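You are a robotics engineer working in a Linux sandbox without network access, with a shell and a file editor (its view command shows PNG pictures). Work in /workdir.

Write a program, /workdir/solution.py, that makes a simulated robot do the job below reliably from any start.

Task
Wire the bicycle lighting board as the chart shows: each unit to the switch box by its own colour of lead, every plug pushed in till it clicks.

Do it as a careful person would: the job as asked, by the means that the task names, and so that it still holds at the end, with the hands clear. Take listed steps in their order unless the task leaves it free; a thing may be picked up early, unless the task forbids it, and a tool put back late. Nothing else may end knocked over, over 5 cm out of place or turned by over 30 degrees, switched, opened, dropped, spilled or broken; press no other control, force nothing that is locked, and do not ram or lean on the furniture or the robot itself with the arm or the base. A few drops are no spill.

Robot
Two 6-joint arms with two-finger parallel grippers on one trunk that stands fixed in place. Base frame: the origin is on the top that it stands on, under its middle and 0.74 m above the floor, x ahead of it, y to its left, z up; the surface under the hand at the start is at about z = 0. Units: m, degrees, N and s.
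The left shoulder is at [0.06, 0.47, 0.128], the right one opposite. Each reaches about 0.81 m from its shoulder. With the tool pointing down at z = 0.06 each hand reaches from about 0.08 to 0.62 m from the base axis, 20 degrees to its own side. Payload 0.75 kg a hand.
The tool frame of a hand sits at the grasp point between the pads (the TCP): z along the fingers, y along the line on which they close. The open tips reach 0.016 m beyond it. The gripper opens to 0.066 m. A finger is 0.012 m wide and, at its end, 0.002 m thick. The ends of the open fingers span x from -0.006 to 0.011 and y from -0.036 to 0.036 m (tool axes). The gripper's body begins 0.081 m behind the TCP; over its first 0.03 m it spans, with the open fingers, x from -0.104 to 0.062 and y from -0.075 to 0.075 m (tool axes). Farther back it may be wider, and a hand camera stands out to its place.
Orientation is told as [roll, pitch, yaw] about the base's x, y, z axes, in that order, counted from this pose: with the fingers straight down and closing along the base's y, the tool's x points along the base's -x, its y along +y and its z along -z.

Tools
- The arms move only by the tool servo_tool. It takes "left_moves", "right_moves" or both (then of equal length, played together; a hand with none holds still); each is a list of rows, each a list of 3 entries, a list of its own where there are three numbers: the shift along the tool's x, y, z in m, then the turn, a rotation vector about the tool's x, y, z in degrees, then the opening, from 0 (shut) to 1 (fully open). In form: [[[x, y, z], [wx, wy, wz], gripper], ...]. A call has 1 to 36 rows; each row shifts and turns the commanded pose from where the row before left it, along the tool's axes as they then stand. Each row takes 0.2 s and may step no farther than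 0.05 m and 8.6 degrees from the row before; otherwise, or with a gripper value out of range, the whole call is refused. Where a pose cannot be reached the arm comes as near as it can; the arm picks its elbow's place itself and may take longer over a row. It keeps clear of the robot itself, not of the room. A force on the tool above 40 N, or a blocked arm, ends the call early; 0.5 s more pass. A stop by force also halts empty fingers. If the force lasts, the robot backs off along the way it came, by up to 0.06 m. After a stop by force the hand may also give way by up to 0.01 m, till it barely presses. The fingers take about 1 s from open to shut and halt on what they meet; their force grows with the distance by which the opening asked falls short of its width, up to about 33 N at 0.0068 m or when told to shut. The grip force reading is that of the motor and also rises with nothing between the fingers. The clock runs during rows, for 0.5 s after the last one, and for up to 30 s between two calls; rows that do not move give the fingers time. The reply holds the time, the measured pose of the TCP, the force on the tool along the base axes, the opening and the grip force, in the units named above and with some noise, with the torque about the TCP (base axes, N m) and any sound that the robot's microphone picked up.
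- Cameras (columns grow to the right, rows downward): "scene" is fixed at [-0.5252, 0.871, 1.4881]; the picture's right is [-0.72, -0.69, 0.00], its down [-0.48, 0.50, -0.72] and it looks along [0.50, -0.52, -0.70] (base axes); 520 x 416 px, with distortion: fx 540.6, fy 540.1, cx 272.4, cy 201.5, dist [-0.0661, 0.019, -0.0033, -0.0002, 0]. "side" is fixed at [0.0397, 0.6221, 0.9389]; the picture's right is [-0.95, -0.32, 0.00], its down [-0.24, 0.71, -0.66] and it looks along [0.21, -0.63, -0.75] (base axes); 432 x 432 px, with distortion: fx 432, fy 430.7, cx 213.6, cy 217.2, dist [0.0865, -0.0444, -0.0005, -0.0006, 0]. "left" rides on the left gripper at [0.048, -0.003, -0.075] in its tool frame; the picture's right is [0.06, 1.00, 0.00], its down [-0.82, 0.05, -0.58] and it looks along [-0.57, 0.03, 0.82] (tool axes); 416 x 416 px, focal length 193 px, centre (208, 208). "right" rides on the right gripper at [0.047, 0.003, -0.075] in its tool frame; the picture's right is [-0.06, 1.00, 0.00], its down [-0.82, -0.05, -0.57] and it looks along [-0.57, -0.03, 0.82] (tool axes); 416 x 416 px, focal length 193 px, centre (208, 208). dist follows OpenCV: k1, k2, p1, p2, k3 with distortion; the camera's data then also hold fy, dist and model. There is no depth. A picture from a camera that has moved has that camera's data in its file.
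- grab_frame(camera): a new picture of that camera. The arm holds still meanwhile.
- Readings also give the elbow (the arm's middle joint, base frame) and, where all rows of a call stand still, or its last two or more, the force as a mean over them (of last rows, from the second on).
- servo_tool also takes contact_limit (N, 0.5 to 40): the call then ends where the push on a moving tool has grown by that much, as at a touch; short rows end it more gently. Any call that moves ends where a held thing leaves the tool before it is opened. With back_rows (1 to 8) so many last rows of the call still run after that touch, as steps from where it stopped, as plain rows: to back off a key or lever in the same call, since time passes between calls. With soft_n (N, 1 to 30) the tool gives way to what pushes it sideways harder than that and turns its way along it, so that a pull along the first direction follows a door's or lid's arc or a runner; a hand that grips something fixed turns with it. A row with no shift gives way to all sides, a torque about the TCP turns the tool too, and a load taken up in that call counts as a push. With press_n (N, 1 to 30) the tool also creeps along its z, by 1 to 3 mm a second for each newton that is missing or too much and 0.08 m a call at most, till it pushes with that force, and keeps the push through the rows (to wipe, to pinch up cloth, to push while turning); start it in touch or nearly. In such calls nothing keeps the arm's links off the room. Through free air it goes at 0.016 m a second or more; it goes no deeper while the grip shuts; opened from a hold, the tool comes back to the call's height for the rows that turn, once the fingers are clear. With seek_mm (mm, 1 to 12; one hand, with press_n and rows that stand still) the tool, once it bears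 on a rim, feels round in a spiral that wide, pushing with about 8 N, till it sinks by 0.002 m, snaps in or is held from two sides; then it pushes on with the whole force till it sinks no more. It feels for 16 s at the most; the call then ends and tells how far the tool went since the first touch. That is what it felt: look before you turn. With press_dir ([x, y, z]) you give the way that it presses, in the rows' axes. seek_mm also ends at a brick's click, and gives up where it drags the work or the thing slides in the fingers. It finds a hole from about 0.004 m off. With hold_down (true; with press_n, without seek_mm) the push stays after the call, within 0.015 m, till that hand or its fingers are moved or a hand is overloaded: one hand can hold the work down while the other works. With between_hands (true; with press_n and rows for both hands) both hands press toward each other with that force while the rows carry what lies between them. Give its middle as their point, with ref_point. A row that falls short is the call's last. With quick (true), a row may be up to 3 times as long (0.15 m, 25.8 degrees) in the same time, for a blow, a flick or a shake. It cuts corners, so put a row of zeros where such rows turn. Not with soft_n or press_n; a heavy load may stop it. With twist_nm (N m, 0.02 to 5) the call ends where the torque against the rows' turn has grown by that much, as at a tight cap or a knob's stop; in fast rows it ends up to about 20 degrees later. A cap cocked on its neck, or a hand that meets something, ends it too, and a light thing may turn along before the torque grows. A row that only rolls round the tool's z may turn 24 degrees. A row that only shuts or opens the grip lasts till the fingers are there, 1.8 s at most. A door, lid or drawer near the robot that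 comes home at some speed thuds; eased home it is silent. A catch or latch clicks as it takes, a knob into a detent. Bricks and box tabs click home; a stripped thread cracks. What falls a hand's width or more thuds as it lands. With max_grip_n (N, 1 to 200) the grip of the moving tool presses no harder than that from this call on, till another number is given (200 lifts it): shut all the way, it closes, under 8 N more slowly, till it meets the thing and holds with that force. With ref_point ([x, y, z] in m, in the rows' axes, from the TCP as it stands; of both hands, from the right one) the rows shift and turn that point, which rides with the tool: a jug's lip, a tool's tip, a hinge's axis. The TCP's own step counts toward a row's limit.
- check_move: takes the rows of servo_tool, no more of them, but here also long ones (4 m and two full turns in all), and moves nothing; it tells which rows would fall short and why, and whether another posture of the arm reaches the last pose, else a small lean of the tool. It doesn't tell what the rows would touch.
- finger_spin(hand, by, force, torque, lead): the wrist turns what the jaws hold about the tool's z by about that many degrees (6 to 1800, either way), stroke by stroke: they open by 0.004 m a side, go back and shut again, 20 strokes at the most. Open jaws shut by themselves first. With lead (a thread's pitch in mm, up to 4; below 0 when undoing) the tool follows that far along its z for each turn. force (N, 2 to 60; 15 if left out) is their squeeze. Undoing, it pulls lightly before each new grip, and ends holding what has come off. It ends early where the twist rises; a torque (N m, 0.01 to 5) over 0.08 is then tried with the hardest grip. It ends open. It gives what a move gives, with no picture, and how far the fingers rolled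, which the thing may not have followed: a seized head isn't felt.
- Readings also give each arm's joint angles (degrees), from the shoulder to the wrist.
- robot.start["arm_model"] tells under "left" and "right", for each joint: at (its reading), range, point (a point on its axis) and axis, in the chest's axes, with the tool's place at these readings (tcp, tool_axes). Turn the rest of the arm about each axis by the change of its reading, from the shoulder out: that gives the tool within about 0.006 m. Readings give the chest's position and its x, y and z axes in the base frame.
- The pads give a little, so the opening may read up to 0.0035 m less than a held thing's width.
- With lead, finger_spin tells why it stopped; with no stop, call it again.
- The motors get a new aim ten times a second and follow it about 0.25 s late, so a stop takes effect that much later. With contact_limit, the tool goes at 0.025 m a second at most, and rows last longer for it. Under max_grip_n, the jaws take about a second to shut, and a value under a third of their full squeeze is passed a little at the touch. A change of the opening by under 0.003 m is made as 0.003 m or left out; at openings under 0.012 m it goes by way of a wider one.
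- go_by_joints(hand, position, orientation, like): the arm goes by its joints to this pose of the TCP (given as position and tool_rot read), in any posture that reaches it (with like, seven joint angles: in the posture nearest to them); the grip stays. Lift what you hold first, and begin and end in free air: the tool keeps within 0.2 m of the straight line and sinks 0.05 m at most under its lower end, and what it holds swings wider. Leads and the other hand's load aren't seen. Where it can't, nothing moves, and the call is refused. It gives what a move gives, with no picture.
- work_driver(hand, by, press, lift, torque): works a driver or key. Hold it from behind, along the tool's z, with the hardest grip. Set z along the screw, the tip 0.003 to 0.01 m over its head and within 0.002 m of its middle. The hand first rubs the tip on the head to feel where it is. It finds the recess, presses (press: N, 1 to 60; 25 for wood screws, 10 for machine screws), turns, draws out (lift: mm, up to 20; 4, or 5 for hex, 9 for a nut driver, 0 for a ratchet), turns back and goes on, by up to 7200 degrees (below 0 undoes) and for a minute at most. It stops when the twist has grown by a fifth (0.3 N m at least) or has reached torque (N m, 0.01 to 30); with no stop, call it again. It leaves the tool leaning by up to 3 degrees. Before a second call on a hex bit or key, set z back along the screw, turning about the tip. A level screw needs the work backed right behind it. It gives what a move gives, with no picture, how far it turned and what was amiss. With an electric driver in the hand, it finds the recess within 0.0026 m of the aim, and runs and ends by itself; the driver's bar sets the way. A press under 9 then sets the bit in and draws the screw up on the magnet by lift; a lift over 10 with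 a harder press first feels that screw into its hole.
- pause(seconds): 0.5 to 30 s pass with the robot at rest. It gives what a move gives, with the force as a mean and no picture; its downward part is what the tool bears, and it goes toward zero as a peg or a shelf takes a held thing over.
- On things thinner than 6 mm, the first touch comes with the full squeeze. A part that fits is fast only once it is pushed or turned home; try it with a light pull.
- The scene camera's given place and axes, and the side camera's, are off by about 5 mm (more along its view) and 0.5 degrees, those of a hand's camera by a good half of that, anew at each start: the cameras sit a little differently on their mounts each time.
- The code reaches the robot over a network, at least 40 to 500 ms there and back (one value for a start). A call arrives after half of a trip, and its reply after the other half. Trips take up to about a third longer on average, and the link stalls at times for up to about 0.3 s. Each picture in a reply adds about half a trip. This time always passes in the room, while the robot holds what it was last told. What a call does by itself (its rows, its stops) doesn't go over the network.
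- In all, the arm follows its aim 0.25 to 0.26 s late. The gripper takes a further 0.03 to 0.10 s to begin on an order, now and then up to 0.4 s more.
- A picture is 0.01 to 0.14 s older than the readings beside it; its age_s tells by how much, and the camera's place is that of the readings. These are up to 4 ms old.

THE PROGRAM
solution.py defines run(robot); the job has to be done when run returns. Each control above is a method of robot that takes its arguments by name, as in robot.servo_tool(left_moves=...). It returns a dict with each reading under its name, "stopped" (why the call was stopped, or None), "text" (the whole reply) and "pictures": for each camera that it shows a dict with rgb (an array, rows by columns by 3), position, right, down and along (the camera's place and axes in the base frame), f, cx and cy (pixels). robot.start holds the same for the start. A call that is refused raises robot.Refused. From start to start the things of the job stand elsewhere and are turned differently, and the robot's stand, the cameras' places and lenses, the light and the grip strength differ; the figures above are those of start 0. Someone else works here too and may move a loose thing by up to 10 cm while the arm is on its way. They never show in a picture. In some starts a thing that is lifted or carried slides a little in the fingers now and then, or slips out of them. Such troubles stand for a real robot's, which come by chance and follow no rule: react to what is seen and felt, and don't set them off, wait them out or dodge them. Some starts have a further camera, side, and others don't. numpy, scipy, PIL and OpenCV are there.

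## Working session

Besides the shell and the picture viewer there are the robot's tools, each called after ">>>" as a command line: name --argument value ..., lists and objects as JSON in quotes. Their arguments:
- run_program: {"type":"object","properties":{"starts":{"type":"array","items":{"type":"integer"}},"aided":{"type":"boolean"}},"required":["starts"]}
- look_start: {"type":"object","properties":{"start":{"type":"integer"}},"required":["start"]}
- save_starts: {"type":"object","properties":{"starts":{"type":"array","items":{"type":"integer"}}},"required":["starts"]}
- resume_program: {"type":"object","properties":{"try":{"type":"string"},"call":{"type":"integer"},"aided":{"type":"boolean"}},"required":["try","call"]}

Start 0 reads:
time_s: 0.0
left_position: [0.3006, 0.4705, 0.325]
left_tool_rot: [0.0, 0.7, 0.0]
left_wrist_force: [-0.2, -0.1, -0.2]
left_ft_torque: [-0.02, -0.01, 0.03]
left_grip_width: 0.0661
left_grasp_force: 0.2
left_joint angles: [-0.1, -19.1, 0.0, 90.9, 0.0, 108.9, -0.2]
left_elbow: [0.0181, 0.4701, 0.431]
right_position: [0.3279, -0.3709, 0.3208]
right_tool_rot: [-0.2, 0.6, 0.1]
right_wrist_force: [-0.4, -0.3, 0.4]
right_ft_torque: [0.0, 0.03, 0.01]
right_grip_width: 0.0661
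right_grasp_force: 0.0
right_joint angles: [20.3, -11.0, 0.0, 84.2, 0.0, 107.6, 20.2]
right_elbow: [0.061, -0.4701, 0.434]
chest position: [-0.0001, -0.0001, 0.1281]
chest axes: [[1.0, 0.0, 0.0], [0.0, 1.0, 0.0], [0.0, 0.0, 1.0]]
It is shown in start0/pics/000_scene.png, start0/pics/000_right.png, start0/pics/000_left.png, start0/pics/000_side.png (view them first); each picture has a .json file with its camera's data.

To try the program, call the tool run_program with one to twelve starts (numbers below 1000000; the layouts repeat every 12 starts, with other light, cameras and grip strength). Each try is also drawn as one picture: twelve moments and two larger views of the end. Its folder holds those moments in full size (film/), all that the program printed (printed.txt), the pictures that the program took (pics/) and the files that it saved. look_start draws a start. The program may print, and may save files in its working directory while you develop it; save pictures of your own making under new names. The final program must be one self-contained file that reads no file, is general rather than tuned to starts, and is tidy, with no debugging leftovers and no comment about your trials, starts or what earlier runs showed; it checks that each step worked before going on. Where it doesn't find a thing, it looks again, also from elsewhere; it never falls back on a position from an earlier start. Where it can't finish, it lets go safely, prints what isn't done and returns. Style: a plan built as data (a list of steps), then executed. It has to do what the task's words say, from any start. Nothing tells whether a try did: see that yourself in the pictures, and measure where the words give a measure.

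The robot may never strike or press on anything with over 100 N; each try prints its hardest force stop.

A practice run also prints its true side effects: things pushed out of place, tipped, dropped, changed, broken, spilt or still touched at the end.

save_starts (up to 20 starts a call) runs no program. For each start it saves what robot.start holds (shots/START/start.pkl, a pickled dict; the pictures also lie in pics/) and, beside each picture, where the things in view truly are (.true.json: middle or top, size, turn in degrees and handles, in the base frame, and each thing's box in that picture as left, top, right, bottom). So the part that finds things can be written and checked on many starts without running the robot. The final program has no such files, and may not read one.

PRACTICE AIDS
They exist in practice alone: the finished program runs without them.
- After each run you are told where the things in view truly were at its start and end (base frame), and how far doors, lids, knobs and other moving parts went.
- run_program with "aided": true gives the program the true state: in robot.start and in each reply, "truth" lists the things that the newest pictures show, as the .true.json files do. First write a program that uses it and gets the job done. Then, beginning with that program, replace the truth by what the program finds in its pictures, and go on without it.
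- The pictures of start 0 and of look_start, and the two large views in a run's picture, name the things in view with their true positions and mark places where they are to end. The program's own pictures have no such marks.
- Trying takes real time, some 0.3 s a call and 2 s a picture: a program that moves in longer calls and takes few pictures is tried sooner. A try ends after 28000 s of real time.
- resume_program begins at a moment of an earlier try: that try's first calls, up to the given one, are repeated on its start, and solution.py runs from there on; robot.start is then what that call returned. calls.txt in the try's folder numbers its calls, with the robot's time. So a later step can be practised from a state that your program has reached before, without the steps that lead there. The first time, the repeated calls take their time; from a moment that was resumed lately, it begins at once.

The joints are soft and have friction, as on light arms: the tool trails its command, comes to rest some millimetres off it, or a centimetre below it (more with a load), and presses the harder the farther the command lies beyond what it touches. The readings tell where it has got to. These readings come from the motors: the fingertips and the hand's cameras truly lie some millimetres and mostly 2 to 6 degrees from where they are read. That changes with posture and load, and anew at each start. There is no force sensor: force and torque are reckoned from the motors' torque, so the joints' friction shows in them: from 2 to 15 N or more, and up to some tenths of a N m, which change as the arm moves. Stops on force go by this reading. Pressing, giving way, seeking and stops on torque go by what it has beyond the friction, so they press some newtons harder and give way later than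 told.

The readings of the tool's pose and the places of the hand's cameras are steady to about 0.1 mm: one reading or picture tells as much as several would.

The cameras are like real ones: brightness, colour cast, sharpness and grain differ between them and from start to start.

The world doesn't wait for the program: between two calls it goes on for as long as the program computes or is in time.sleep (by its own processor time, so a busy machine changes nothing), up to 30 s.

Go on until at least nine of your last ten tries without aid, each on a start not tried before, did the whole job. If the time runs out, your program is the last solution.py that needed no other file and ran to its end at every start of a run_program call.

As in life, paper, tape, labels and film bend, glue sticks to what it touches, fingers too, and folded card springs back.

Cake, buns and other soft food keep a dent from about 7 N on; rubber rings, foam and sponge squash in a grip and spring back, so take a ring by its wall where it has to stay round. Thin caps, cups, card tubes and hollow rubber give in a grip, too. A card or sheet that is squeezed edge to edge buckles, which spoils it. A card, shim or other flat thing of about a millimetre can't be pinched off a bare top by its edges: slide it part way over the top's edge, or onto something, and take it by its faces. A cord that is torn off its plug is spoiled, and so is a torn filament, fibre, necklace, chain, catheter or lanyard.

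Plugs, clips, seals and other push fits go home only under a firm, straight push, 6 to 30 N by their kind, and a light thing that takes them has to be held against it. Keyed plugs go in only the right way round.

```bash
cd /workdir; ls -laR . | head -50; nproc; free -g; python3 -V; python3 -c "import numpy, scipy, cv2, PIL; print(numpy.__version__, scipy.__version__, cv2.__version__, PIL.__version__)"; pip list 2>/dev/null
```

```text
.:
total 16
drwxr-xr-x  4 agent agent 4096 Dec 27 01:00 .
drwxr-xr-x 22 root  root  4096 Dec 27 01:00 ..
drwxr-xr-x  2 agent agent 4096 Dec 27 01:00 pics
drwxr-xr-x  3 agent agent 4096 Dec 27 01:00 start0

./pics:
total 8
drwxr-xr-x 2 agent agent 4096 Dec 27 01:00 .
drwxr-xr-x 4 agent agent 4096 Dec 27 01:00 ..

./start0:
total 12
drwxr-xr-x 3 agent agent 4096 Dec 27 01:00 .
drwxr-xr-x 4 agent agent 4096 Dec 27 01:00 ..
drwxr-xr-x 2 agent agent 4096 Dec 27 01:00 pics

./start0/pics:
total 1112
drwxr-xr-x 2 agent agent   4096 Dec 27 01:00 .
drwxr-xr-x 3 agent agent   4096 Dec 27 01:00 ..
-rw-r--r-- 1 agent agent    198 Jan  1  1970 000_left.json
-rw-r--r-- 1 agent agent 255336 Jan  1  1970 000_left.png
-rw-r--r-- 1 agent agent    199 Jan  1  1970 000_right.json
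-rw-r--r-- 1 agent agent 259497 Jan  1  1970 000_right.png
-rw-r--r-- 1 agent agent    278 Jan  1  1970 000_scene.json
-rw-r--r-- 1 agent agent 277080 Jan  1  1970 000_scene.png
-rw-r--r-- 1 agent agent    277 Jan  1  1970 000_side.json
-rw-r--r-- 1 agent agent 312797 Jan  1  1970 000_side.png
2
               total        used        free      shared  buff/cache   available
Mem:               3           0           3           0           0           3
Swap:              0           0           0
Python 3.13.15
2.3.5 1.16.1 4.12.0 12.3.0
```

View /workdir/start0/pics/000_scene.png

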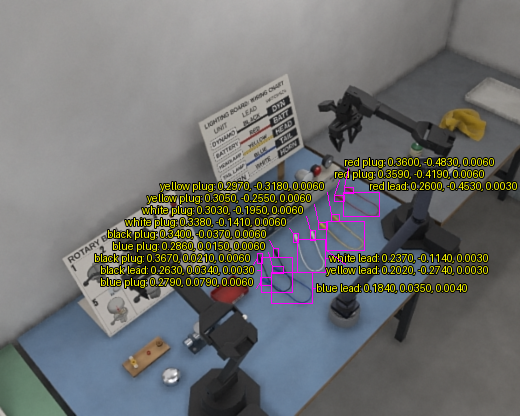

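View /workdir/start0/pics/000_right.png

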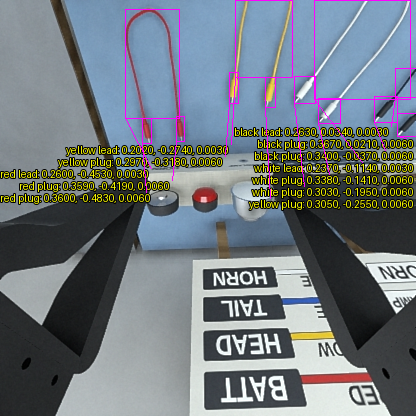

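View /workdir/start0/pics/000_left.png

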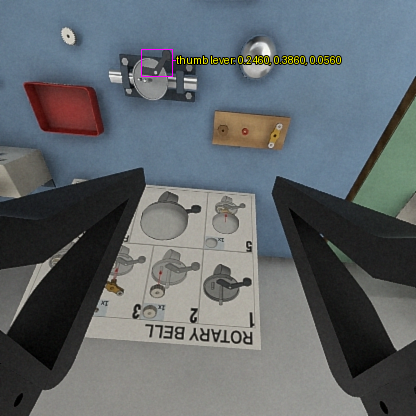

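View /workdir/start0/pics/000_side.png

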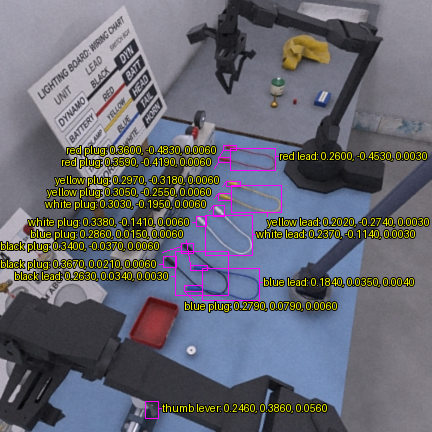

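>>> save_starts --starts '[0,1,2,3,4,5,6,7,8,9,10,11]'

```text
shots/0: start.pkl, pics/000_scene.true.json, pics/000_right.true.json, pics/000_left.true.json, pics/000_side.true.json
shots/1: start.pkl, pics/000_scene.true.json, pics/000_right.true.json, pics/000_left.true.json, pics/000_side.true.json
shots/2: start.pkl, pics/000_scene.true.json, pics/000_right.true.json, pics/000_left.true.json, pics/000_side.true.json
shots/3: start.pkl, pics/000_scene.true.json, pics/000_right.true.json, pics/000_left.true.json, pics/000_side.true.json
shots/4: start.pkl, pics/000_scene.true.json, pics/000_right.true.json, pics/000_left.true.json, pics/000_side.true.json
shots/5: start.pkl, pics/000_scene.true.json, pics/000_right.true.json, pics/000_left.true.json, pics/000_side.true.json
shots/6: start.pkl, pics/000_scene.true.json, pics/000_right.true.json, pics/000_left.true.json, pics/000_side.true.json
shots/7: start.pkl, pics/000_scene.true.json, pics/000_right.true.json, pics/000_left.true.json, pics/000_side.true.json
shots/8: start.pkl, pics/000_scene.true.json, pics/000_right.true.json, pics/000_left.true.json, pics/000_side.true.json
shots/9: start.pkl, pics/000_scene.true.json, pics/000_right.true.json, pics/000_left.true.json, pics/000_side.true.json
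shots/10: start.pkl, pics/000_scene.true.json, pics/000_right.true.json, pics/000_left.true.json, pics/000_side.true.json
shots/11: start.pkl, pics/000_scene.true.json, pics/000_right.true.json, pics/000_left.true.json, pics/000_side.true.json
```

```bash
cd /workdir; for f in start0/pics/*.json; do echo $f; cat $f; echo; done
```

```text
start0/pics/000_left.json
{"position": [0.2532, 0.4685, 0.4005], "right": [-0.0584, 0.9983, 0.0009], "down": [0.8229, 0.0476, 0.5662], "along": [0.5652, 0.0339, -0.8242], "f": 192.9, "cx": 208.0, "cy": 208.0, "age_s": 0.023}
start0/pics/000_right.json
{"position": [0.2828, -0.367, 0.397], "right": [0.0586, 0.9983, -0.0039], "down": [0.8228, -0.0461, 0.5664], "along": [0.5653, -0.0364, -0.8241], "f": 192.9, "cx": 208.0, "cy": 208.0, "age_s": 0.036}
start0/pics/000_scene.json
{"position": [-0.5252, 0.871, 1.4881], "right": [-0.7204, -0.6935, 0.0], "down": [-0.4822, 0.5008, -0.7188], "along": [0.4985, -0.5178, -0.6952], "f": 540.6, "cx": 272.4, "cy": 201.5, "fy": 540.1, "dist": [-0.0661, 0.019, -0.0033, -0.0002, 0], "model": "radial", "age_s": 0.114}
start0/pics/000_side.json
{"position": [0.0397, 0.6221, 0.9389], "right": [-0.9463, -0.3232, 0.0], "down": [-0.2415, 0.707, -0.6647], "along": [0.2148, -0.629, -0.7471], "f": 432.0, "cx": 213.6, "cy": 217.2, "fy": 430.7, "dist": [0.0865, -0.0444, -0.0005, -0.0006, 0], "model": "radial", "age_s": 0.098}
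```

```bash
cd /workdir; ls shots/0 shots/0/pics; cat shots/0/pics/000_right.true.json; echo; python3 -c "
import pickle
s=pickle.load(open('shots/0/start.pkl','rb'))
for k,v in s.items():
    if k=='pictures':
        for c,p in v.items(): print(c,{a:(b if a!='rgb' else b.shape) for a,b in p.items()})
    else: print(k,v)
"
```

```text
shots/0:
pics
start.pkl

shots/0/pics:
000_left.json
000_left.png
000_left.true.json
000_right.json
000_right.png
000_right.true.json
000_scene.json
000_scene.png
000_scene.true.json
000_side.json
000_side.png
000_side.true.json
{"time_s": 0.0, "things": [{"name": "blue lead", "centre": [0.184, 0.035, 0.004], "corners": [[0.127, 0.054, 0.002], [0.133, 0.004, 0.002], [0.266, 0.012, 0.006], [0.258, 0.076, 0.007]], "top_z": 0.007}, {"name": "blue plug", "centre": [0.279, 0.079, 0.006], "size": [0.012, 0.012, 0.046], "yaw": 98.0, "tilt": 89, "foot_top_z": [0.0, 0.013]}, {"name": "blue plug", "centre": [0.286, 0.015, 0.006], "size": [0.012, 0.012, 0.046], "yaw": 98.0, "tilt": 89, "foot_top_z": [0.0, 0.013]}, {"name": "black lead", "centre": [0.263, 0.034, 0.003], "corners": [[0.201, 0.038, 0.002], [0.321, -0.028, 0.006], [0.348, 0.03, 0.006], [0.217, 0.075, 0.002]], "top_z": 0.006, "box": [395, 68, 416, 97]}, {"name": "black plug", "centre": [0.367, 0.021, 0.006], "size": [0.012, 0.012, 0.046], "yaw": 65.0, "tilt": 90, "foot_top_z": [0.0, 0.012], "box": [397, 113, 416, 136]}, {"name": "black plug", "centre": [0.34, -0.037, 0.006], "size": [0.012, 0.012, 0.046], "yaw": 65.0, "tilt": 90, "foot_top_z": [0.0, 0.012], "box": [374, 96, 397, 122]}, {"name": "white lead", "centre": [0.237, -0.114, 0.003], "corners": [[0.177, -0.102, 0.002], [0.286, -0.184, 0.006], [0.321, -0.13, 0.006], [0.198, -0.067, 0.002]], "top_z": 0.006, "box": [314, 0, 410, 99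]}, {"name": "white plug", "centre": [0.338, -0.141, 0.006], "size": [0.012, 0.012, 0.046], "yaw": 57.0, "tilt": 90, "foot_top_z": [0.0, 0.012], "box": [318, 98, 340, 123]}, {"name": "white plug", "centre": [0.303, -0.195, 0.006], "size": [0.012, 0.012, 0.046], "yaw": 57.0, "tilt": 90, "foot_top_z": [0.0, 0.012], "box": [294, 76, 315, 103]}, {"name": "yellow lead", "centre": [0.202, -0.274, 0.003], "corners": [[0.144, -0.293, 0.002], [0.276, -0.315, 0.006], [0.284, -0.252, 0.006], [0.146, -0.249, 0.002]], "top_z": 0.006, "box": [235, 0, 292, 77]}, {"name": "yellow plug", "centre": [0.305, -0.255, 0.006], "size": [0.012, 0.012, 0.046], "yaw": 83.0, "tilt": 90, "foot_top_z": [0.0, 0.012], "box": [265, 77, 275, 107]}, {"name": "yellow plug", "centre": [0.297, -0.318, 0.006], "size": [0.012, 0.012, 0.046], "yaw": 83.0, "tilt": 90, "foot_top_z": [0.0, 0.012], "box": [229, 72, 238, 103]}, {"name": "red lead", "centre": [0.26, -0.453, 0.003], "corners": [[0.201, -0.431, 0.002], [0.208, -0.477, 0.002], [0.339, -0.483, 0.006], [0.338, -0.419, 0.006]], "top_z": 0.006, "box": [125, 9, 179, 118]}, {"name": "red plug", "centre": [0.359, -0.419, 0.006], "size": [0.012, 0.012, 0.046], "yaw": 91.0, "tilt": 90, "foot_top_z": [0.0, 0.012], "box": [176, 116, 184, 141]}, {"name": "red plug", "centre": [0.36, -0.483, 0.006], "size": [0.012, 0.012, 0.046], "yaw": 91.0, "tilt": 90, "foot_top_z": [0.0, 0.012], "box": [142, 118, 151, 143]}, {"name": "thumb lever", "centre": [0.246, 0.386, 0.056], "moves": "turns", "axis": [0.0, 0.0, -1.0], "pivot": [0.258, 0.379, 0.056], "now": -0.0, "shut_open": [0.0, 24.0]}]}
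stopped None
text time_s: 0.0
left_position: [0.3006, 0.4705, 0.325]
left_tool_rot: [0.0, 0.7, 0.0]
left_wrist_force: [-0.2, -0.1, -0.2]
left_ft_torque: [-0.02, -0.01, 0.03]
left_grip_width: 0.0661
left_grasp_force: 0.2
left_joint angles: [-0.1, -19.1, 0.0, 90.9, 0.0, 108.9, -0.2]
left_elbow: [0.0181, 0.4701, 0.431]
right_position: [0.3279, -0.3709, 0.3208]
right_tool_rot: [-0.2, 0.6, 0.1]
right_wrist_force: [-0.4, -0.3, 0.4]
right_ft_torque: [0.0, 0.03, 0.01]
right_grip_width: 0.0661
right_grasp_force: 0.0
right_joint angles: [20.3, -11.0, 0.0, 84.2, 0.0, 107.6, 20.2]
right_elbow: [0.061, -0.4701, 0.434]
chest position: [-0.0001, -0.0001, 0.1281]
chest axes: [[1.0, 0.0, 0.0], [0.0, 1.0, 0.0], [0.0, 0.0, 1.0]]
time_s 0.0
left_position [0.3006, 0.4705, 0.325]
left_tool_rot [0.0, 0.7, 0.0]
left_wrist_force [-0.2, -0.1, -0.2]
left_ft_torque [-0.02, -0.01, 0.03]
left_grip_width 0.0661
left_grasp_force 0.2
left_joint angles [-0.1, -19.1, 0.0, 90.9, 0.0, 108.9, -0.2]
left_elbow [0.0181, 0.4701, 0.431]
right_position [0.3279, -0.3709, 0.3208]
right_tool_rot [-0.2, 0.6, 0.1]
right_wrist_force [-0.4, -0.3, 0.4]
right_ft_torque [0.0, 0.03, 0.01]
right_grip_width 0.0661
right_grasp_force 0.0
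right_joint angles [20.3, -11.0, 0.0, 84.2, 0.0, 107.6, 20.2]
right_elbow [0.061, -0.4701, 0.434]
chest position [-0.0001, -0.0001, 0.1281]
chest axes [[1.0, 0.0, 0.0], [0.0, 1.0, 0.0], [0.0, 0.0, 1.0]]
scene {'position': array([-0.5252,  0.871 ,  1.4881]), 'right': array([-0.7204, -0.6935,  0.    ]), 'down': array([-0.4822,  0.5008, -0.7188]), 'along': array([ 0.4985, -0.5178, -0.6952]), 'f': 540.6, 'cx': 272.4, 'cy': 201.5, 'fy': 540.1, 'dist': array([-0.0661,  0.019 , -0.0033, -0.0002,  0.    ]), 'model': 'radial', 'age_s': 0.114, 'rgb': (416, 520, 3)}
right {'position': array([ 0.2828, -0.367 ,  0.397 ]), 'right': array([ 0.0586,  0.9983, -0.0039]), 'down': array([ 0.8228, -0.0461,  0.5664]), 'along': array([ 0.5653, -0.0364, -0.8241]), 'f': 192.9, 'cx': 208.0, 'cy': 208.0, 'age_s': 0.036, 'rgb': (416, 416, 3)}
left {'position': array([0.2532, 0.4685, 0.4005]), 'right': array([-5.840e-02,  9.983e-01,  9.000e-04]), 'down': array([0.8229, 0.0476, 0.5662]), 'along': array([ 0.5652,  0.0339, -0.8242]), 'f': 192.9, 'cx': 208.0, 'cy': 208.0, 'age_s': 0.023, 'rgb': (416, 416, 3)}
side {'position': array([0.0397, 0.6221, 0.9389]), 'right': array([-0.9463, -0.3232,  0.    ]), 'down': array([-0.2415,  0.707 , -0.6647]), 'along': array([ 0.2148, -0.629 , -0.7471]), 'f': 432.0, 'cx': 213.6, 'cy': 217.2, 'fy': 430.7, 'dist': array([ 0.0865, -0.0444, -0.0005, -0.0006,  0.    ]), 'model': 'radial', 'age_s': 0.098, 'rgb': (432, 432, 3)}
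arm_model {'left': {'at': [-0.09, -19.1, 0.0, 90.88, 0.01, 108.93, -0.16], 'range': [[-175.0, 175.0], [-104.0, 70.0], [0.0, 0.0], [2.0, 178.0], [-175.0, 175.0], [-105.0, 126.0], [-175.0, 175.0]], 'point': [[0.06, 0.47, -0.048], [0.06, 0.47, 0.0], [0.06, 0.47, 0.0], [0.0181, 0.4699, 0.303], [0.2081, 0.4702, 0.3655], [0.3031, 0.4704, 0.3968], [0.3018, 0.4704, 0.2921]], 'axis': [[0.0, 0.0, -1.0], [-0.0016, 1.0, 0.0], [0.0, 0.0, 0.0], [-0.0016, 1.0, 0.0], [-0.9499, -0.0015, -0.3127], [-0.0015, 1.0, -0.0001], [0.0123, 0.0001, 0.9999]], 'slides': [False, False, False, False, False, False, False], 'tcp': [0.3007, 0.4704, 0.1971], 'tool_axes': [[-0.9999, 0.0005, 0.0115], [0.0005, 1.0, -0.0001], [-0.0115, -0.0001, -0.9999]]}, 'right': {'at': [20.29, -11.0, 0.0, 84.16, 0.04, 107.56, 20.16], 'range': [[-175.0, 175.0], [-104.0, 70.0], [0.0, 0.0], [2.0, 178.0], [-175.0, 175.0], [-105.0, 126.0], [-175.0, 175.0]], 'point': [[0.06, -0.47, -0.048], [0.06, -0.47, 0.0], [0.06, -0.47, 0.0], [0.0611, -0.4696, 0.3059], [0.2407, -0.4032, 0.3638], [0.3305, -0.37, 0.3928], [0.3292, -0.3704, 0.288]], 'axis': [[0.0, 0.0, 1.0], [-0.3468, 0.9379, 0.0], [0.0, 0.0, 0.0], [-0.3468, 0.9379, 0.0], [0.8977, 0.332, 0.2896], [-0.347, 0.9379, 0.0006], [-0.0121, -0.0038, -0.9999]], 'slides': [False, False, False, False, False, False, False], 'tcp': [0.3281, -0.3707, 0.193], 'tool_axes': [[-0.9999, -0.0017, 0.0113], [-0.0018, 1.0, -0.0038], [-0.0113, -0.0038, -0.9999]]}}
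```

```bash
cd /workdir; mkdir -p dev; cat > dev/mont.py <<'E'
import sys,cv2,numpy as np
def mont(files,out,cols=3,scale=1.0,label=True):
    ims=[]
    for f in files:
        im=cv2.imread(f) if isinstance(f,str) else f
        im=cv2.resize(im,None,fx=scale,fy=scale,interpolation=cv2.INTER_CUBIC)
        if label and isinstance(f,str): cv2.putText(im,f[-28:],(4,14),0,0.45,(0,255,255),1)
        ims.append(im)
    h=max(i.shape[0] for i in ims);w=max(i.shape[1] for i in ims)
    rows=(len(ims)+cols-1)//cols
    M=np.zeros((rows*h,cols*w,3),np.uint8)
    for k,i in enumerate(ims):
        M[k//cols*h:k//cols*h+i.shape[0],k%cols*w:k%cols*w+i.shape[1]]=i
    cv2.imwrite(out,M)
if __name__=='__main__':
    mont(sys.argv[4:],sys.argv[1],int(sys.argv[2]),float(sys.argv[3]))
E
python3 dev/mont.py dev/m_scene.png 3 1 shots/{0,1,2,3,4,5,6,7,8,9,10,11}/pics/000_scene.png
python3 dev/mont.py dev/m_right.png 4 1 shots/{0,1,2,3,4,5,6,7,8,9,10,11}/pics/000_right.png
python3 dev/mont.py dev/m_left.png 4 1 shots/{0,1,2,3,4,5,6,7,8,9,10,11}/pics/000_left.png
```

```text
(no output)
```

View /workdir/dev/m_scene.png

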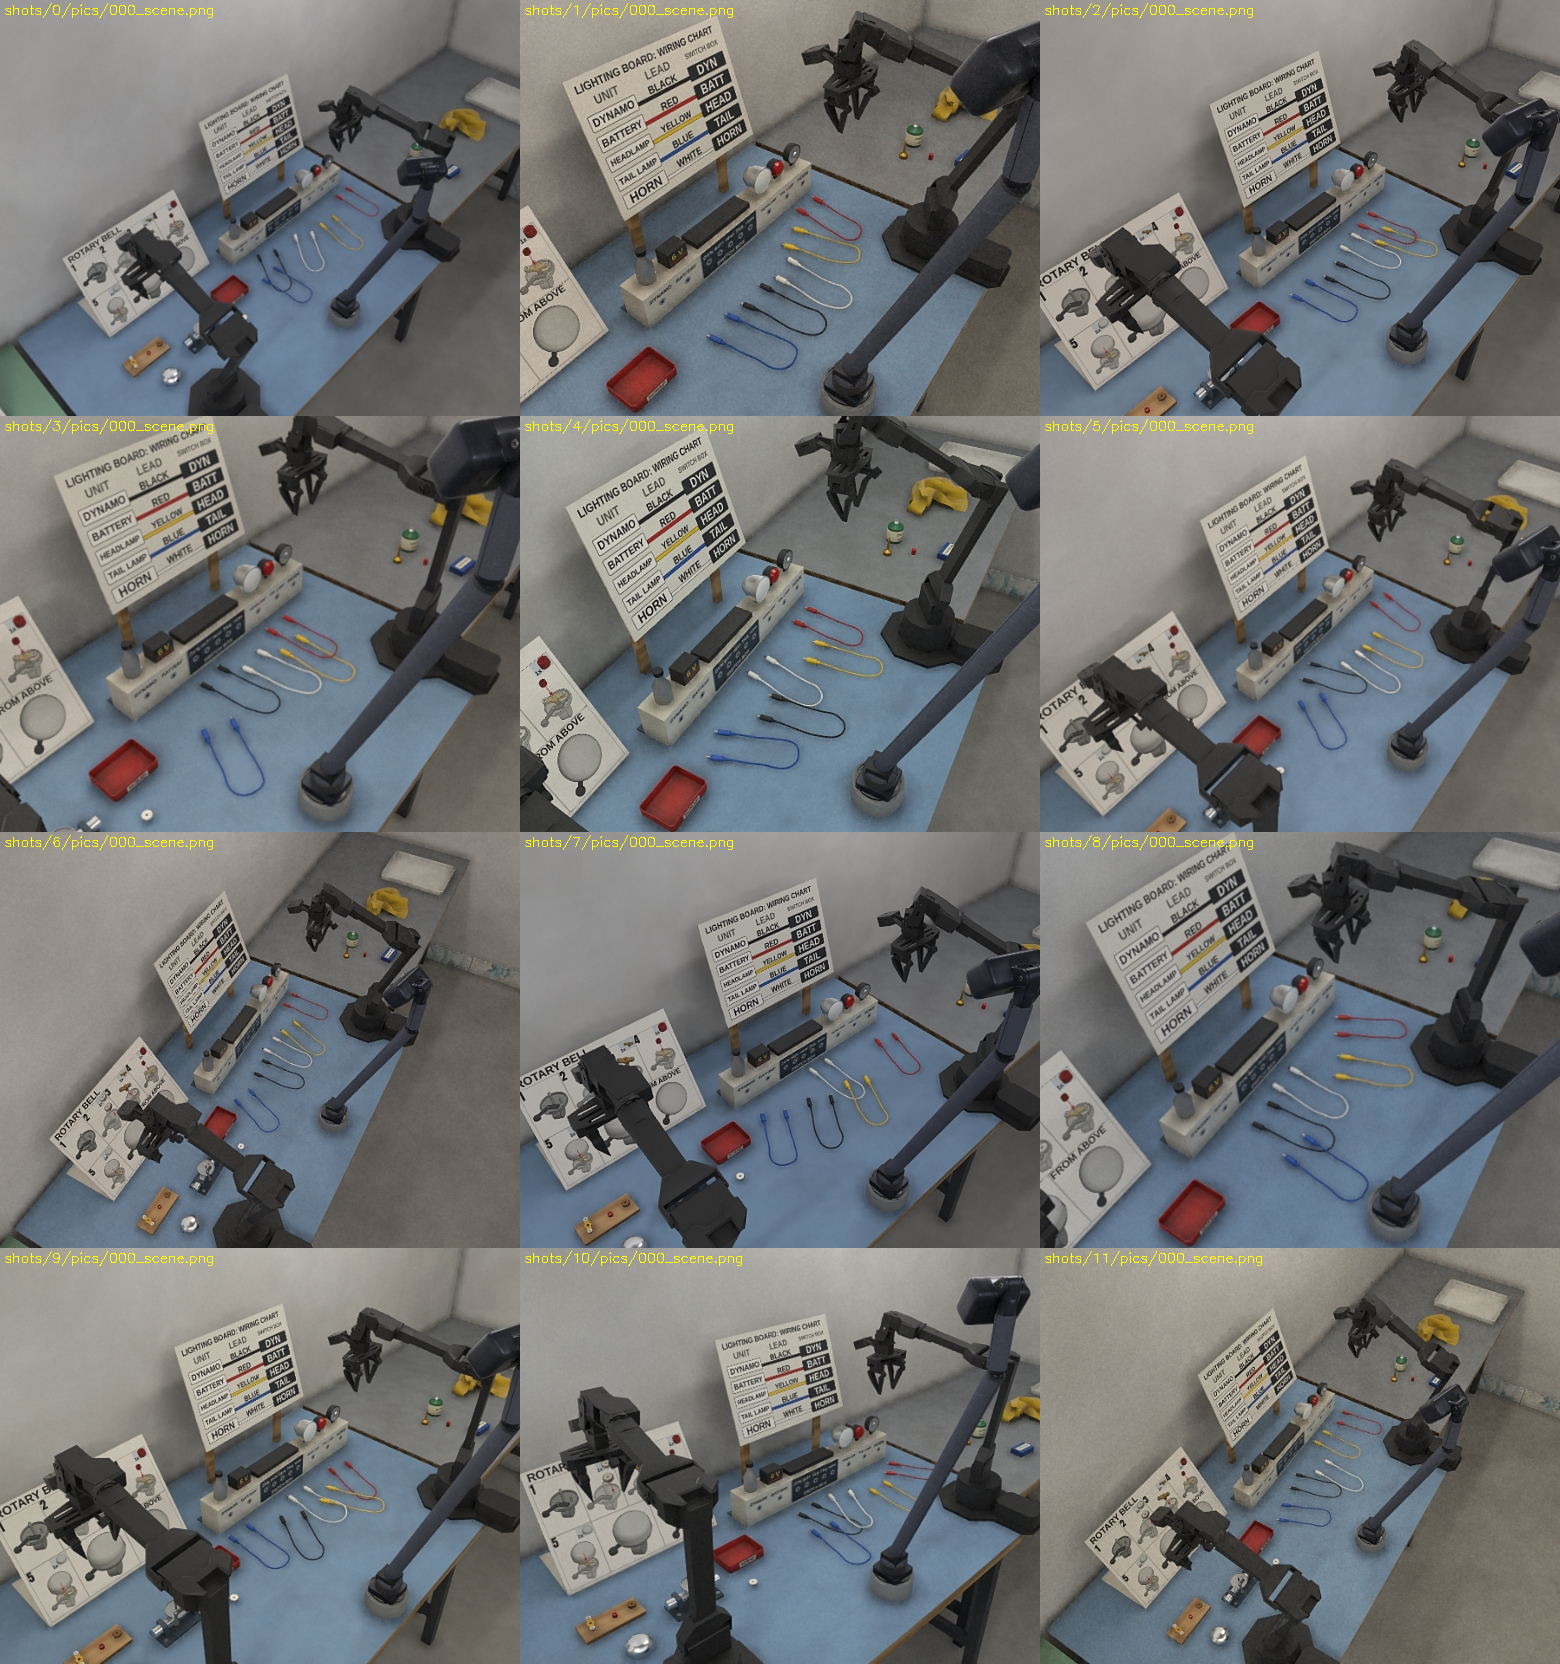

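View /workdir/dev/m_right.png

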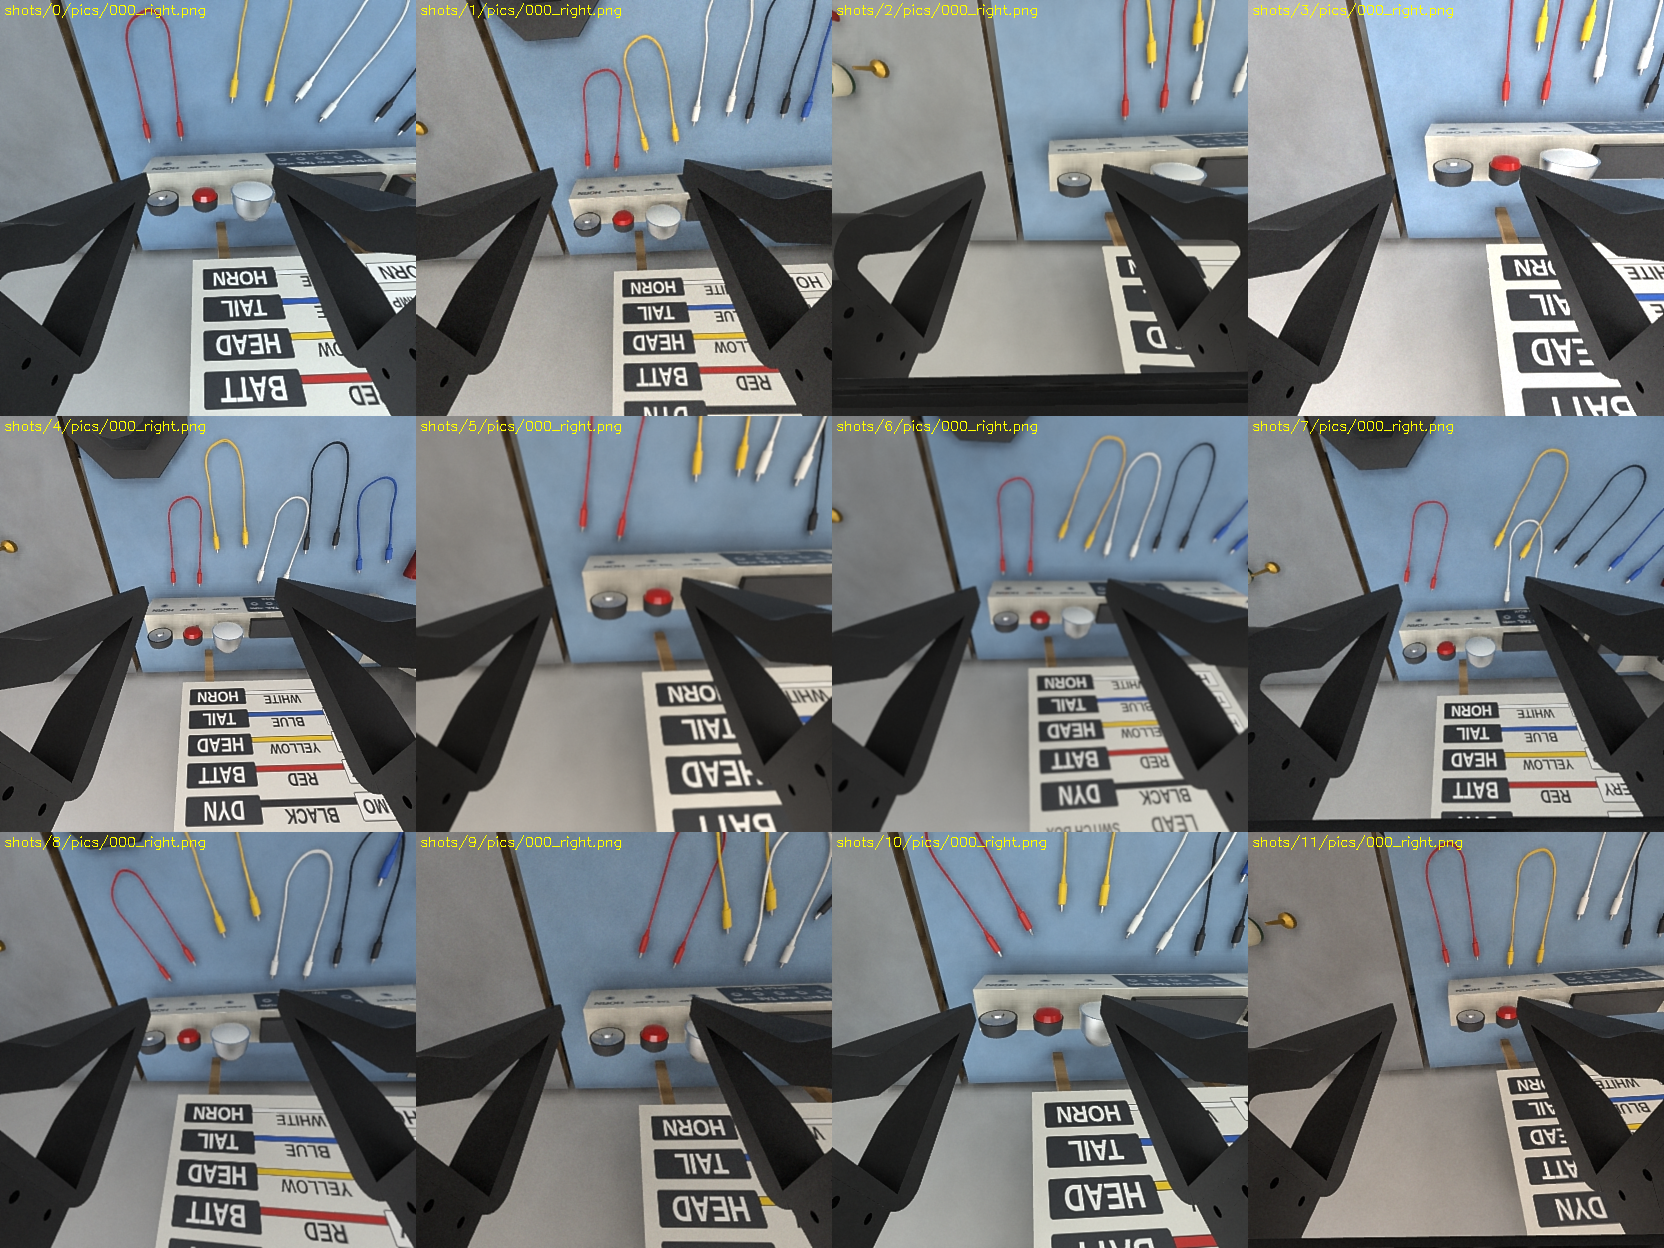

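```bash
cd /workdir; python3 - <<'E'
import cv2,json,pickle,numpy as np
im=cv2.imread('shots/1/pics/000_scene.png')
cv2.imwrite('dev/a.png',cv2.resize(im[0:400,30:380],None,fx=3.5,fy=3.5,interpolation=cv2.INTER_CUBIC))
for s in range(12):
    st=pickle.load(open(f'shots/{s}/start.pkl','rb'))
    print('--',s,list(st['pictures']),st['left_position'],st['right_position'],st['chest position'], 'f',st['pictures']['right']['f'],st['pictures']['left']['f'], st['arm_model']['right']['point'][1], st['pictures']['right'].get('dist'))
    T=json.load(open(f'shots/{s}/pics/000_scene.true.json'))['things']
    for t in T:
        if 'plug' in t['name']: print('   ',t['name'],t['centre'],t['yaw'],t['tilt'],end=';')
        elif 'lead' in t['name']: print()
        else: print('\n  other',t['name'],t['centre'])
E
```

```text
-- 0 ['scene', 'right', 'left', 'side'] [0.3006, 0.4705, 0.325] [0.3279, -0.3709, 0.3208] [-0.0001, -0.0001, 0.1281] f 192.9 192.9 [0.06, -0.47, 0.0] None

    blue plug [0.279, 0.079, 0.006] 98.0 89;    blue plug [0.286, 0.015, 0.006] 98.0 89;
    black plug [0.367, 0.021, 0.006] 65.0 90;    black plug [0.34, -0.037, 0.006] 65.0 90;
    white plug [0.338, -0.141, 0.006] 57.0 90;    white plug [0.303, -0.195, 0.006] 57.0 90;
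    yellow plug [0.305, -0.255, 0.006] 83.0 90;    yellow plug [0.297, -0.318, 0.006] 83.0 90;
    red plug [0.359, -0.419, 0.006] 91.0 90;    red plug [0.36, -0.483, 0.006] 91.0 90;
  other thumb lever [0.246, 0.386, 0.056]
-- 1 ['scene', 'right', 'left', 'side'] [0.301, 0.47, 0.3306] [0.246, -0.3687, 0.3363] [0.0001, -0.0002, 0.1281] f 192.9 192.9 [0.06, -0.47, 0.0] None

    blue plug [0.282, 0.046, 0.006] 99.0 90;    blue plug [0.291, -0.018, 0.006] 99.0 90;
    black plug [0.282, -0.061, 0.006] 99.0 90;    black plug [0.287, -0.124, 0.006] 94.0 90;
    white plug [0.273, -0.164, 0.006] 90.0 90;    white plug [0.285, -0.226, 0.006] 87.0 90;
    yellow plug [0.322, -0.261, 0.006] 104.0 90;    yellow plug [0.337, -0.323, 0.006] 104.0 90;
    red plug [0.374, -0.386, 0.006] 82.0 90;    red plug [0.365, -0.449, 0.006] 82.0 90;
  other thumb lever [0.246, 0.386, 0.056]
-- 2 ['scene', 'right', 'left', 'side'] [0.3007, 0.4703, 0.3249] [0.358, -0.4783, 0.3178] [-0.0, -0.0, 0.1279] f 192.9 192.9 [0.06, -0.47, 0.0] None

    blue plug [0.311, 0.061, 0.006] 98.0 90;    blue plug [0.32, -0.002, 0.006] 98.0 90;
    black plug [0.287, -0.048, 0.006] 101.0 90;    black plug [0.299, -0.111, 0.006] 101.0 90;
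    white plug [0.332, -0.17, 0.006] 97.0 90;    white plug [0.34, -0.233, 0.006] 97.0 90;
    yellow plug [0.265, -0.259, 0.006] 107.0 90;    yellow plug [0.284, -0.321, 0.006] 106.0 90;
    red plug [0.35, -0.283, 0.006] 100.0 90;    red plug [0.361, -0.347, 0.006] 100.0 90;
  other thumb lever [0.246, 0.386, 0.056]
-- 3 ['scene', 'right', 'left', 'side'] [0.397, 0.4705, 0.2859] [0.3913, -0.442, 0.2914] [0.0001, -0.0, 0.128] f 192.9 192.9 [0.06, -0.47, 0.0] None

    blue plug [0.27, 0.037, 0.006] 65.0 90;    blue plug [0.243, -0.021, 0.006] 65.0 90;
    black plug [0.362, -0.061, 0.006] 97.0 90;    black plug [0.37, -0.124, 0.006] 97.0 90;
    white plug [0.324, -0.159, 0.006] 99.0 90;    white plug [0.334, -0.222, 0.006] 99.0 90;
    yellow plug [0.292, -0.257, 0.006] 91.0 90;    yellow plug [0.292, -0.321, 0.006] 91.0 90;
    red plug [0.364, -0.296, 0.006] 93.0 90;    red plug [0.364, -0.36, 0.006] 94.0 90;
  other bell leaflet [0.572, 0.37, 0.133]
-- 4 ['scene', 'right', 'left', 'side'] [0.3005, 0.4705, 0.3249] [0.2419, -0.3415, 0.3868] [0.0001, -0.0, 0.1283] f 192.9 192.9 [0.06, -0.47, 0.0] None

    blue plug [0.312, 0.083, 0.006] 111.0 90;    blue plug [0.334, 0.023, 0.006] 111.0 90;
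    black plug [0.276, -0.052, 0.006] 98.0 90;    black plug [0.285, -0.116, 0.006] 97.0 90;
    white plug [0.367, -0.147, 0.006] 80.0 90;    white plug [0.356, -0.21, 0.006] 80.0 90;
    yellow plug [0.27, -0.255, 0.006] 98.0 90;    yellow plug [0.279, -0.318, 0.006] 98.0 90;
    red plug [0.359, -0.359, 0.006] 87.0 90;    red plug [0.355, -0.423, 0.006] 87.0 90;
  other thumb lever [0.246, 0.386, 0.056]
-- 5 ['scene', 'right', 'left', 'side'] [0.3967, 0.4704, 0.2867] [0.3646, -0.4303, 0.2916] [-0.0001, 0.0001, 0.1279] f 192.9 192.9 [0.06, -0.47, 0.0] None

    blue plug [0.306, 0.041, 0.006] 62.0 90;    blue plug [0.276, -0.016, 0.006] 62.0 90;
    black plug [0.345, -0.036, 0.006] 108.0 90;    black plug [0.365, -0.097, 0.006] 109.0 90;
    white plug [0.292, -0.149, 0.006] 86.0 90;    white plug [0.285, -0.212, 0.006] 83.0 90;
    yellow plug [0.279, -0.247, 0.006] 95.0 90;    yellow plug [0.284, -0.31, 0.006] 95.0 90;
    red plug [0.366, -0.424, 0.006] 76.0 90;    red plug [0.351, -0.486, 0.006] 76.0 90;
  other bell leaflet [0.572, 0.37, 0.133]
-- 6 ['scene', 'right', 'left', 'side'] [0.3004, 0.4695, 0.3251] [0.2676, -0.3983, 0.3779] [-0.0001, 0.0001, 0.1279] f 192.9 192.9 [0.06, -0.47, 0.0] None

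    blue plug [0.319, 0.092, 0.006] 68.0 90;    blue plug [0.295, 0.033, 0.006] 68.0 90;
    black plug [0.315, -0.043, 0.006] 92.0 90;    black plug [0.317, -0.107, 0.006] 92.0 90;
    white plug [0.335, -0.155, 0.006] 86.0 90;    white plug [0.331, -0.219, 0.006] 86.0 90;
    yellow plug [0.317, -0.263, 0.006] 72.0 90;    yellow plug [0.297, -0.324, 0.006] 72.0 90;
    red plug [0.375, -0.394, 0.006] 88.0 90;    red plug [0.373, -0.458, 0.006] 88.0 90;
  other thumb lever [0.246, 0.386, 0.056]
-- 7 ['scene', 'right', 'left', 'side'] [0.3004, 0.4702, 0.3251] [0.2545, -0.3327, 0.3697] [-0.0001, -0.0001, 0.128] f 192.9 192.9 [0.06, -0.47, 0.0] None

    blue plug [0.384, 0.07, 0.006] 60.0 90;    blue plug [0.352, 0.015, 0.006] 60.0 90;
    black plug [0.342, -0.064, 0.006] 57.0 90;    black plug [0.307, -0.118, 0.006] 57.0 90;
    white plug [0.424, -0.158, 0.006] 90.0 90;    white plug [0.424, -0.222, 0.006] 90.0 90;
    yellow plug [0.318, -0.193, 0.006] 65.0 89;    yellow plug [0.291, -0.251, 0.006] 65.0 90;
    red plug [0.383, -0.404, 0.006] 72.0 90;    red plug [0.363, -0.465, 0.006] 72.0 90;
  other thumb lever [0.296, 0.386, 0.056]
-- 8 ['scene', 'right', 'left', 'side'] [0.3009, 0.4698, 0.3275] [0.2906, -0.3004, 0.3316] [0.0001, 0.0001, 0.128] f 192.9 192.9 [0.06, -0.47, 0.0] None

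    blue plug [0.235, -0.001, 0.006] 83.0 90;    blue plug [0.228, -0.064, 0.006] 83.0 90;
    black plug [0.343, -0.035, 0.006] 94.0 90;    black plug [0.348, -0.099, 0.006] 94.0 90;
    white plug [0.367, -0.147, 0.006] 85.0 90;    white plug [0.362, -0.211, 0.006] 85.0 90;
    yellow plug [0.259, -0.253, 0.006] 110.0 90;    yellow plug [0.281, -0.313, 0.006] 110.0 90;
    red plug [0.327, -0.376, 0.006] 118.0 90;    red plug [0.358, -0.433, 0.006] 118.0 90;
  other thumb lever [0.246, 0.386, 0.056]
-- 9 ['scene', 'right', 'left', 'side'] [0.397, 0.4706, 0.2855] [0.3841, -0.4123, 0.2914] [-0.0001, -0.0, 0.1281] f 192.9 192.9 [0.06, -0.47, 0.0] None

    blue plug [0.42, 0.094, 0.006] 88.0 90;    blue plug [0.417, 0.03, 0.006] 88.0 90;
    black plug [0.37, -0.051, 0.006] 61.0 90;    black plug [0.339, -0.107, 0.006] 61.0 90;
    white plug [0.409, -0.139, 0.006] 85.0 90;    white plug [0.403, -0.203, 0.006] 85.0 90;
    yellow plug [0.331, -0.195, 0.006] 113.0 90;    yellow plug [0.353, -0.255, 0.006] 108.0 90;
    red plug [0.404, -0.323, 0.006] 72.0 90;    red plug [0.385, -0.385, 0.006] 72.0 90;
  other thumb lever [0.296, 0.386, 0.056]
-- 10 ['scene', 'right', 'left', 'side'] [0.3966, 0.4697, 0.2874] [0.3688, -0.3952, 0.2918] [-0.0001, -0.0001, 0.128] f 192.9 192.9 [0.06, -0.47, 0.0] None

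    blue plug [0.263, -0.011, 0.006] 83.0 90;    blue plug [0.255, -0.074, 0.006] 83.0 90;
    black plug [0.346, -0.042, 0.006] 102.0 90;    black plug [0.358, -0.104, 0.006] 100.0 90;
    white plug [0.357, -0.168, 0.006] 70.0 90;    white plug [0.333, -0.226, 0.006] 65.0 90;
    yellow plug [0.295, -0.284, 0.006] 89.0 90;    yellow plug [0.294, -0.348, 0.006] 89.0 90;
    red plug [0.329, -0.406, 0.006] 122.0 90;    red plug [0.362, -0.461, 0.006] 122.0 90;
  other bell leaflet [0.572, 0.37, 0.133]
-- 11 ['scene', 'right', 'left', 'side'] [0.3001, 0.4698, 0.3247] [0.3121, -0.4735, 0.3609] [-0.0001, 0.0, 0.1279] f 192.9 192.9 [0.06, -0.47, 0.0] None

    blue plug [0.293, 0.087, 0.006] 114.0 90;    blue plug [0.319, 0.028, 0.006] 114.0 90;
    black plug [0.332, -0.049, 0.006] 105.0 90;    black plug [0.348, -0.111, 0.006] 105.0 90;
    white plug [0.293, -0.158, 0.006] 88.0 90;    white plug [0.289, -0.222, 0.006] 86.0 90;
    yellow plug [0.373, -0.284, 0.006] 89.0 90;    yellow plug [0.372, -0.348, 0.006] 89.0 90;
    red plug [0.351, -0.421, 0.006] 98.0 90;    red plug [0.36, -0.485, 0.006] 98.0 90;
  other thumb lever [0.246, 0.386, 0.056]
```

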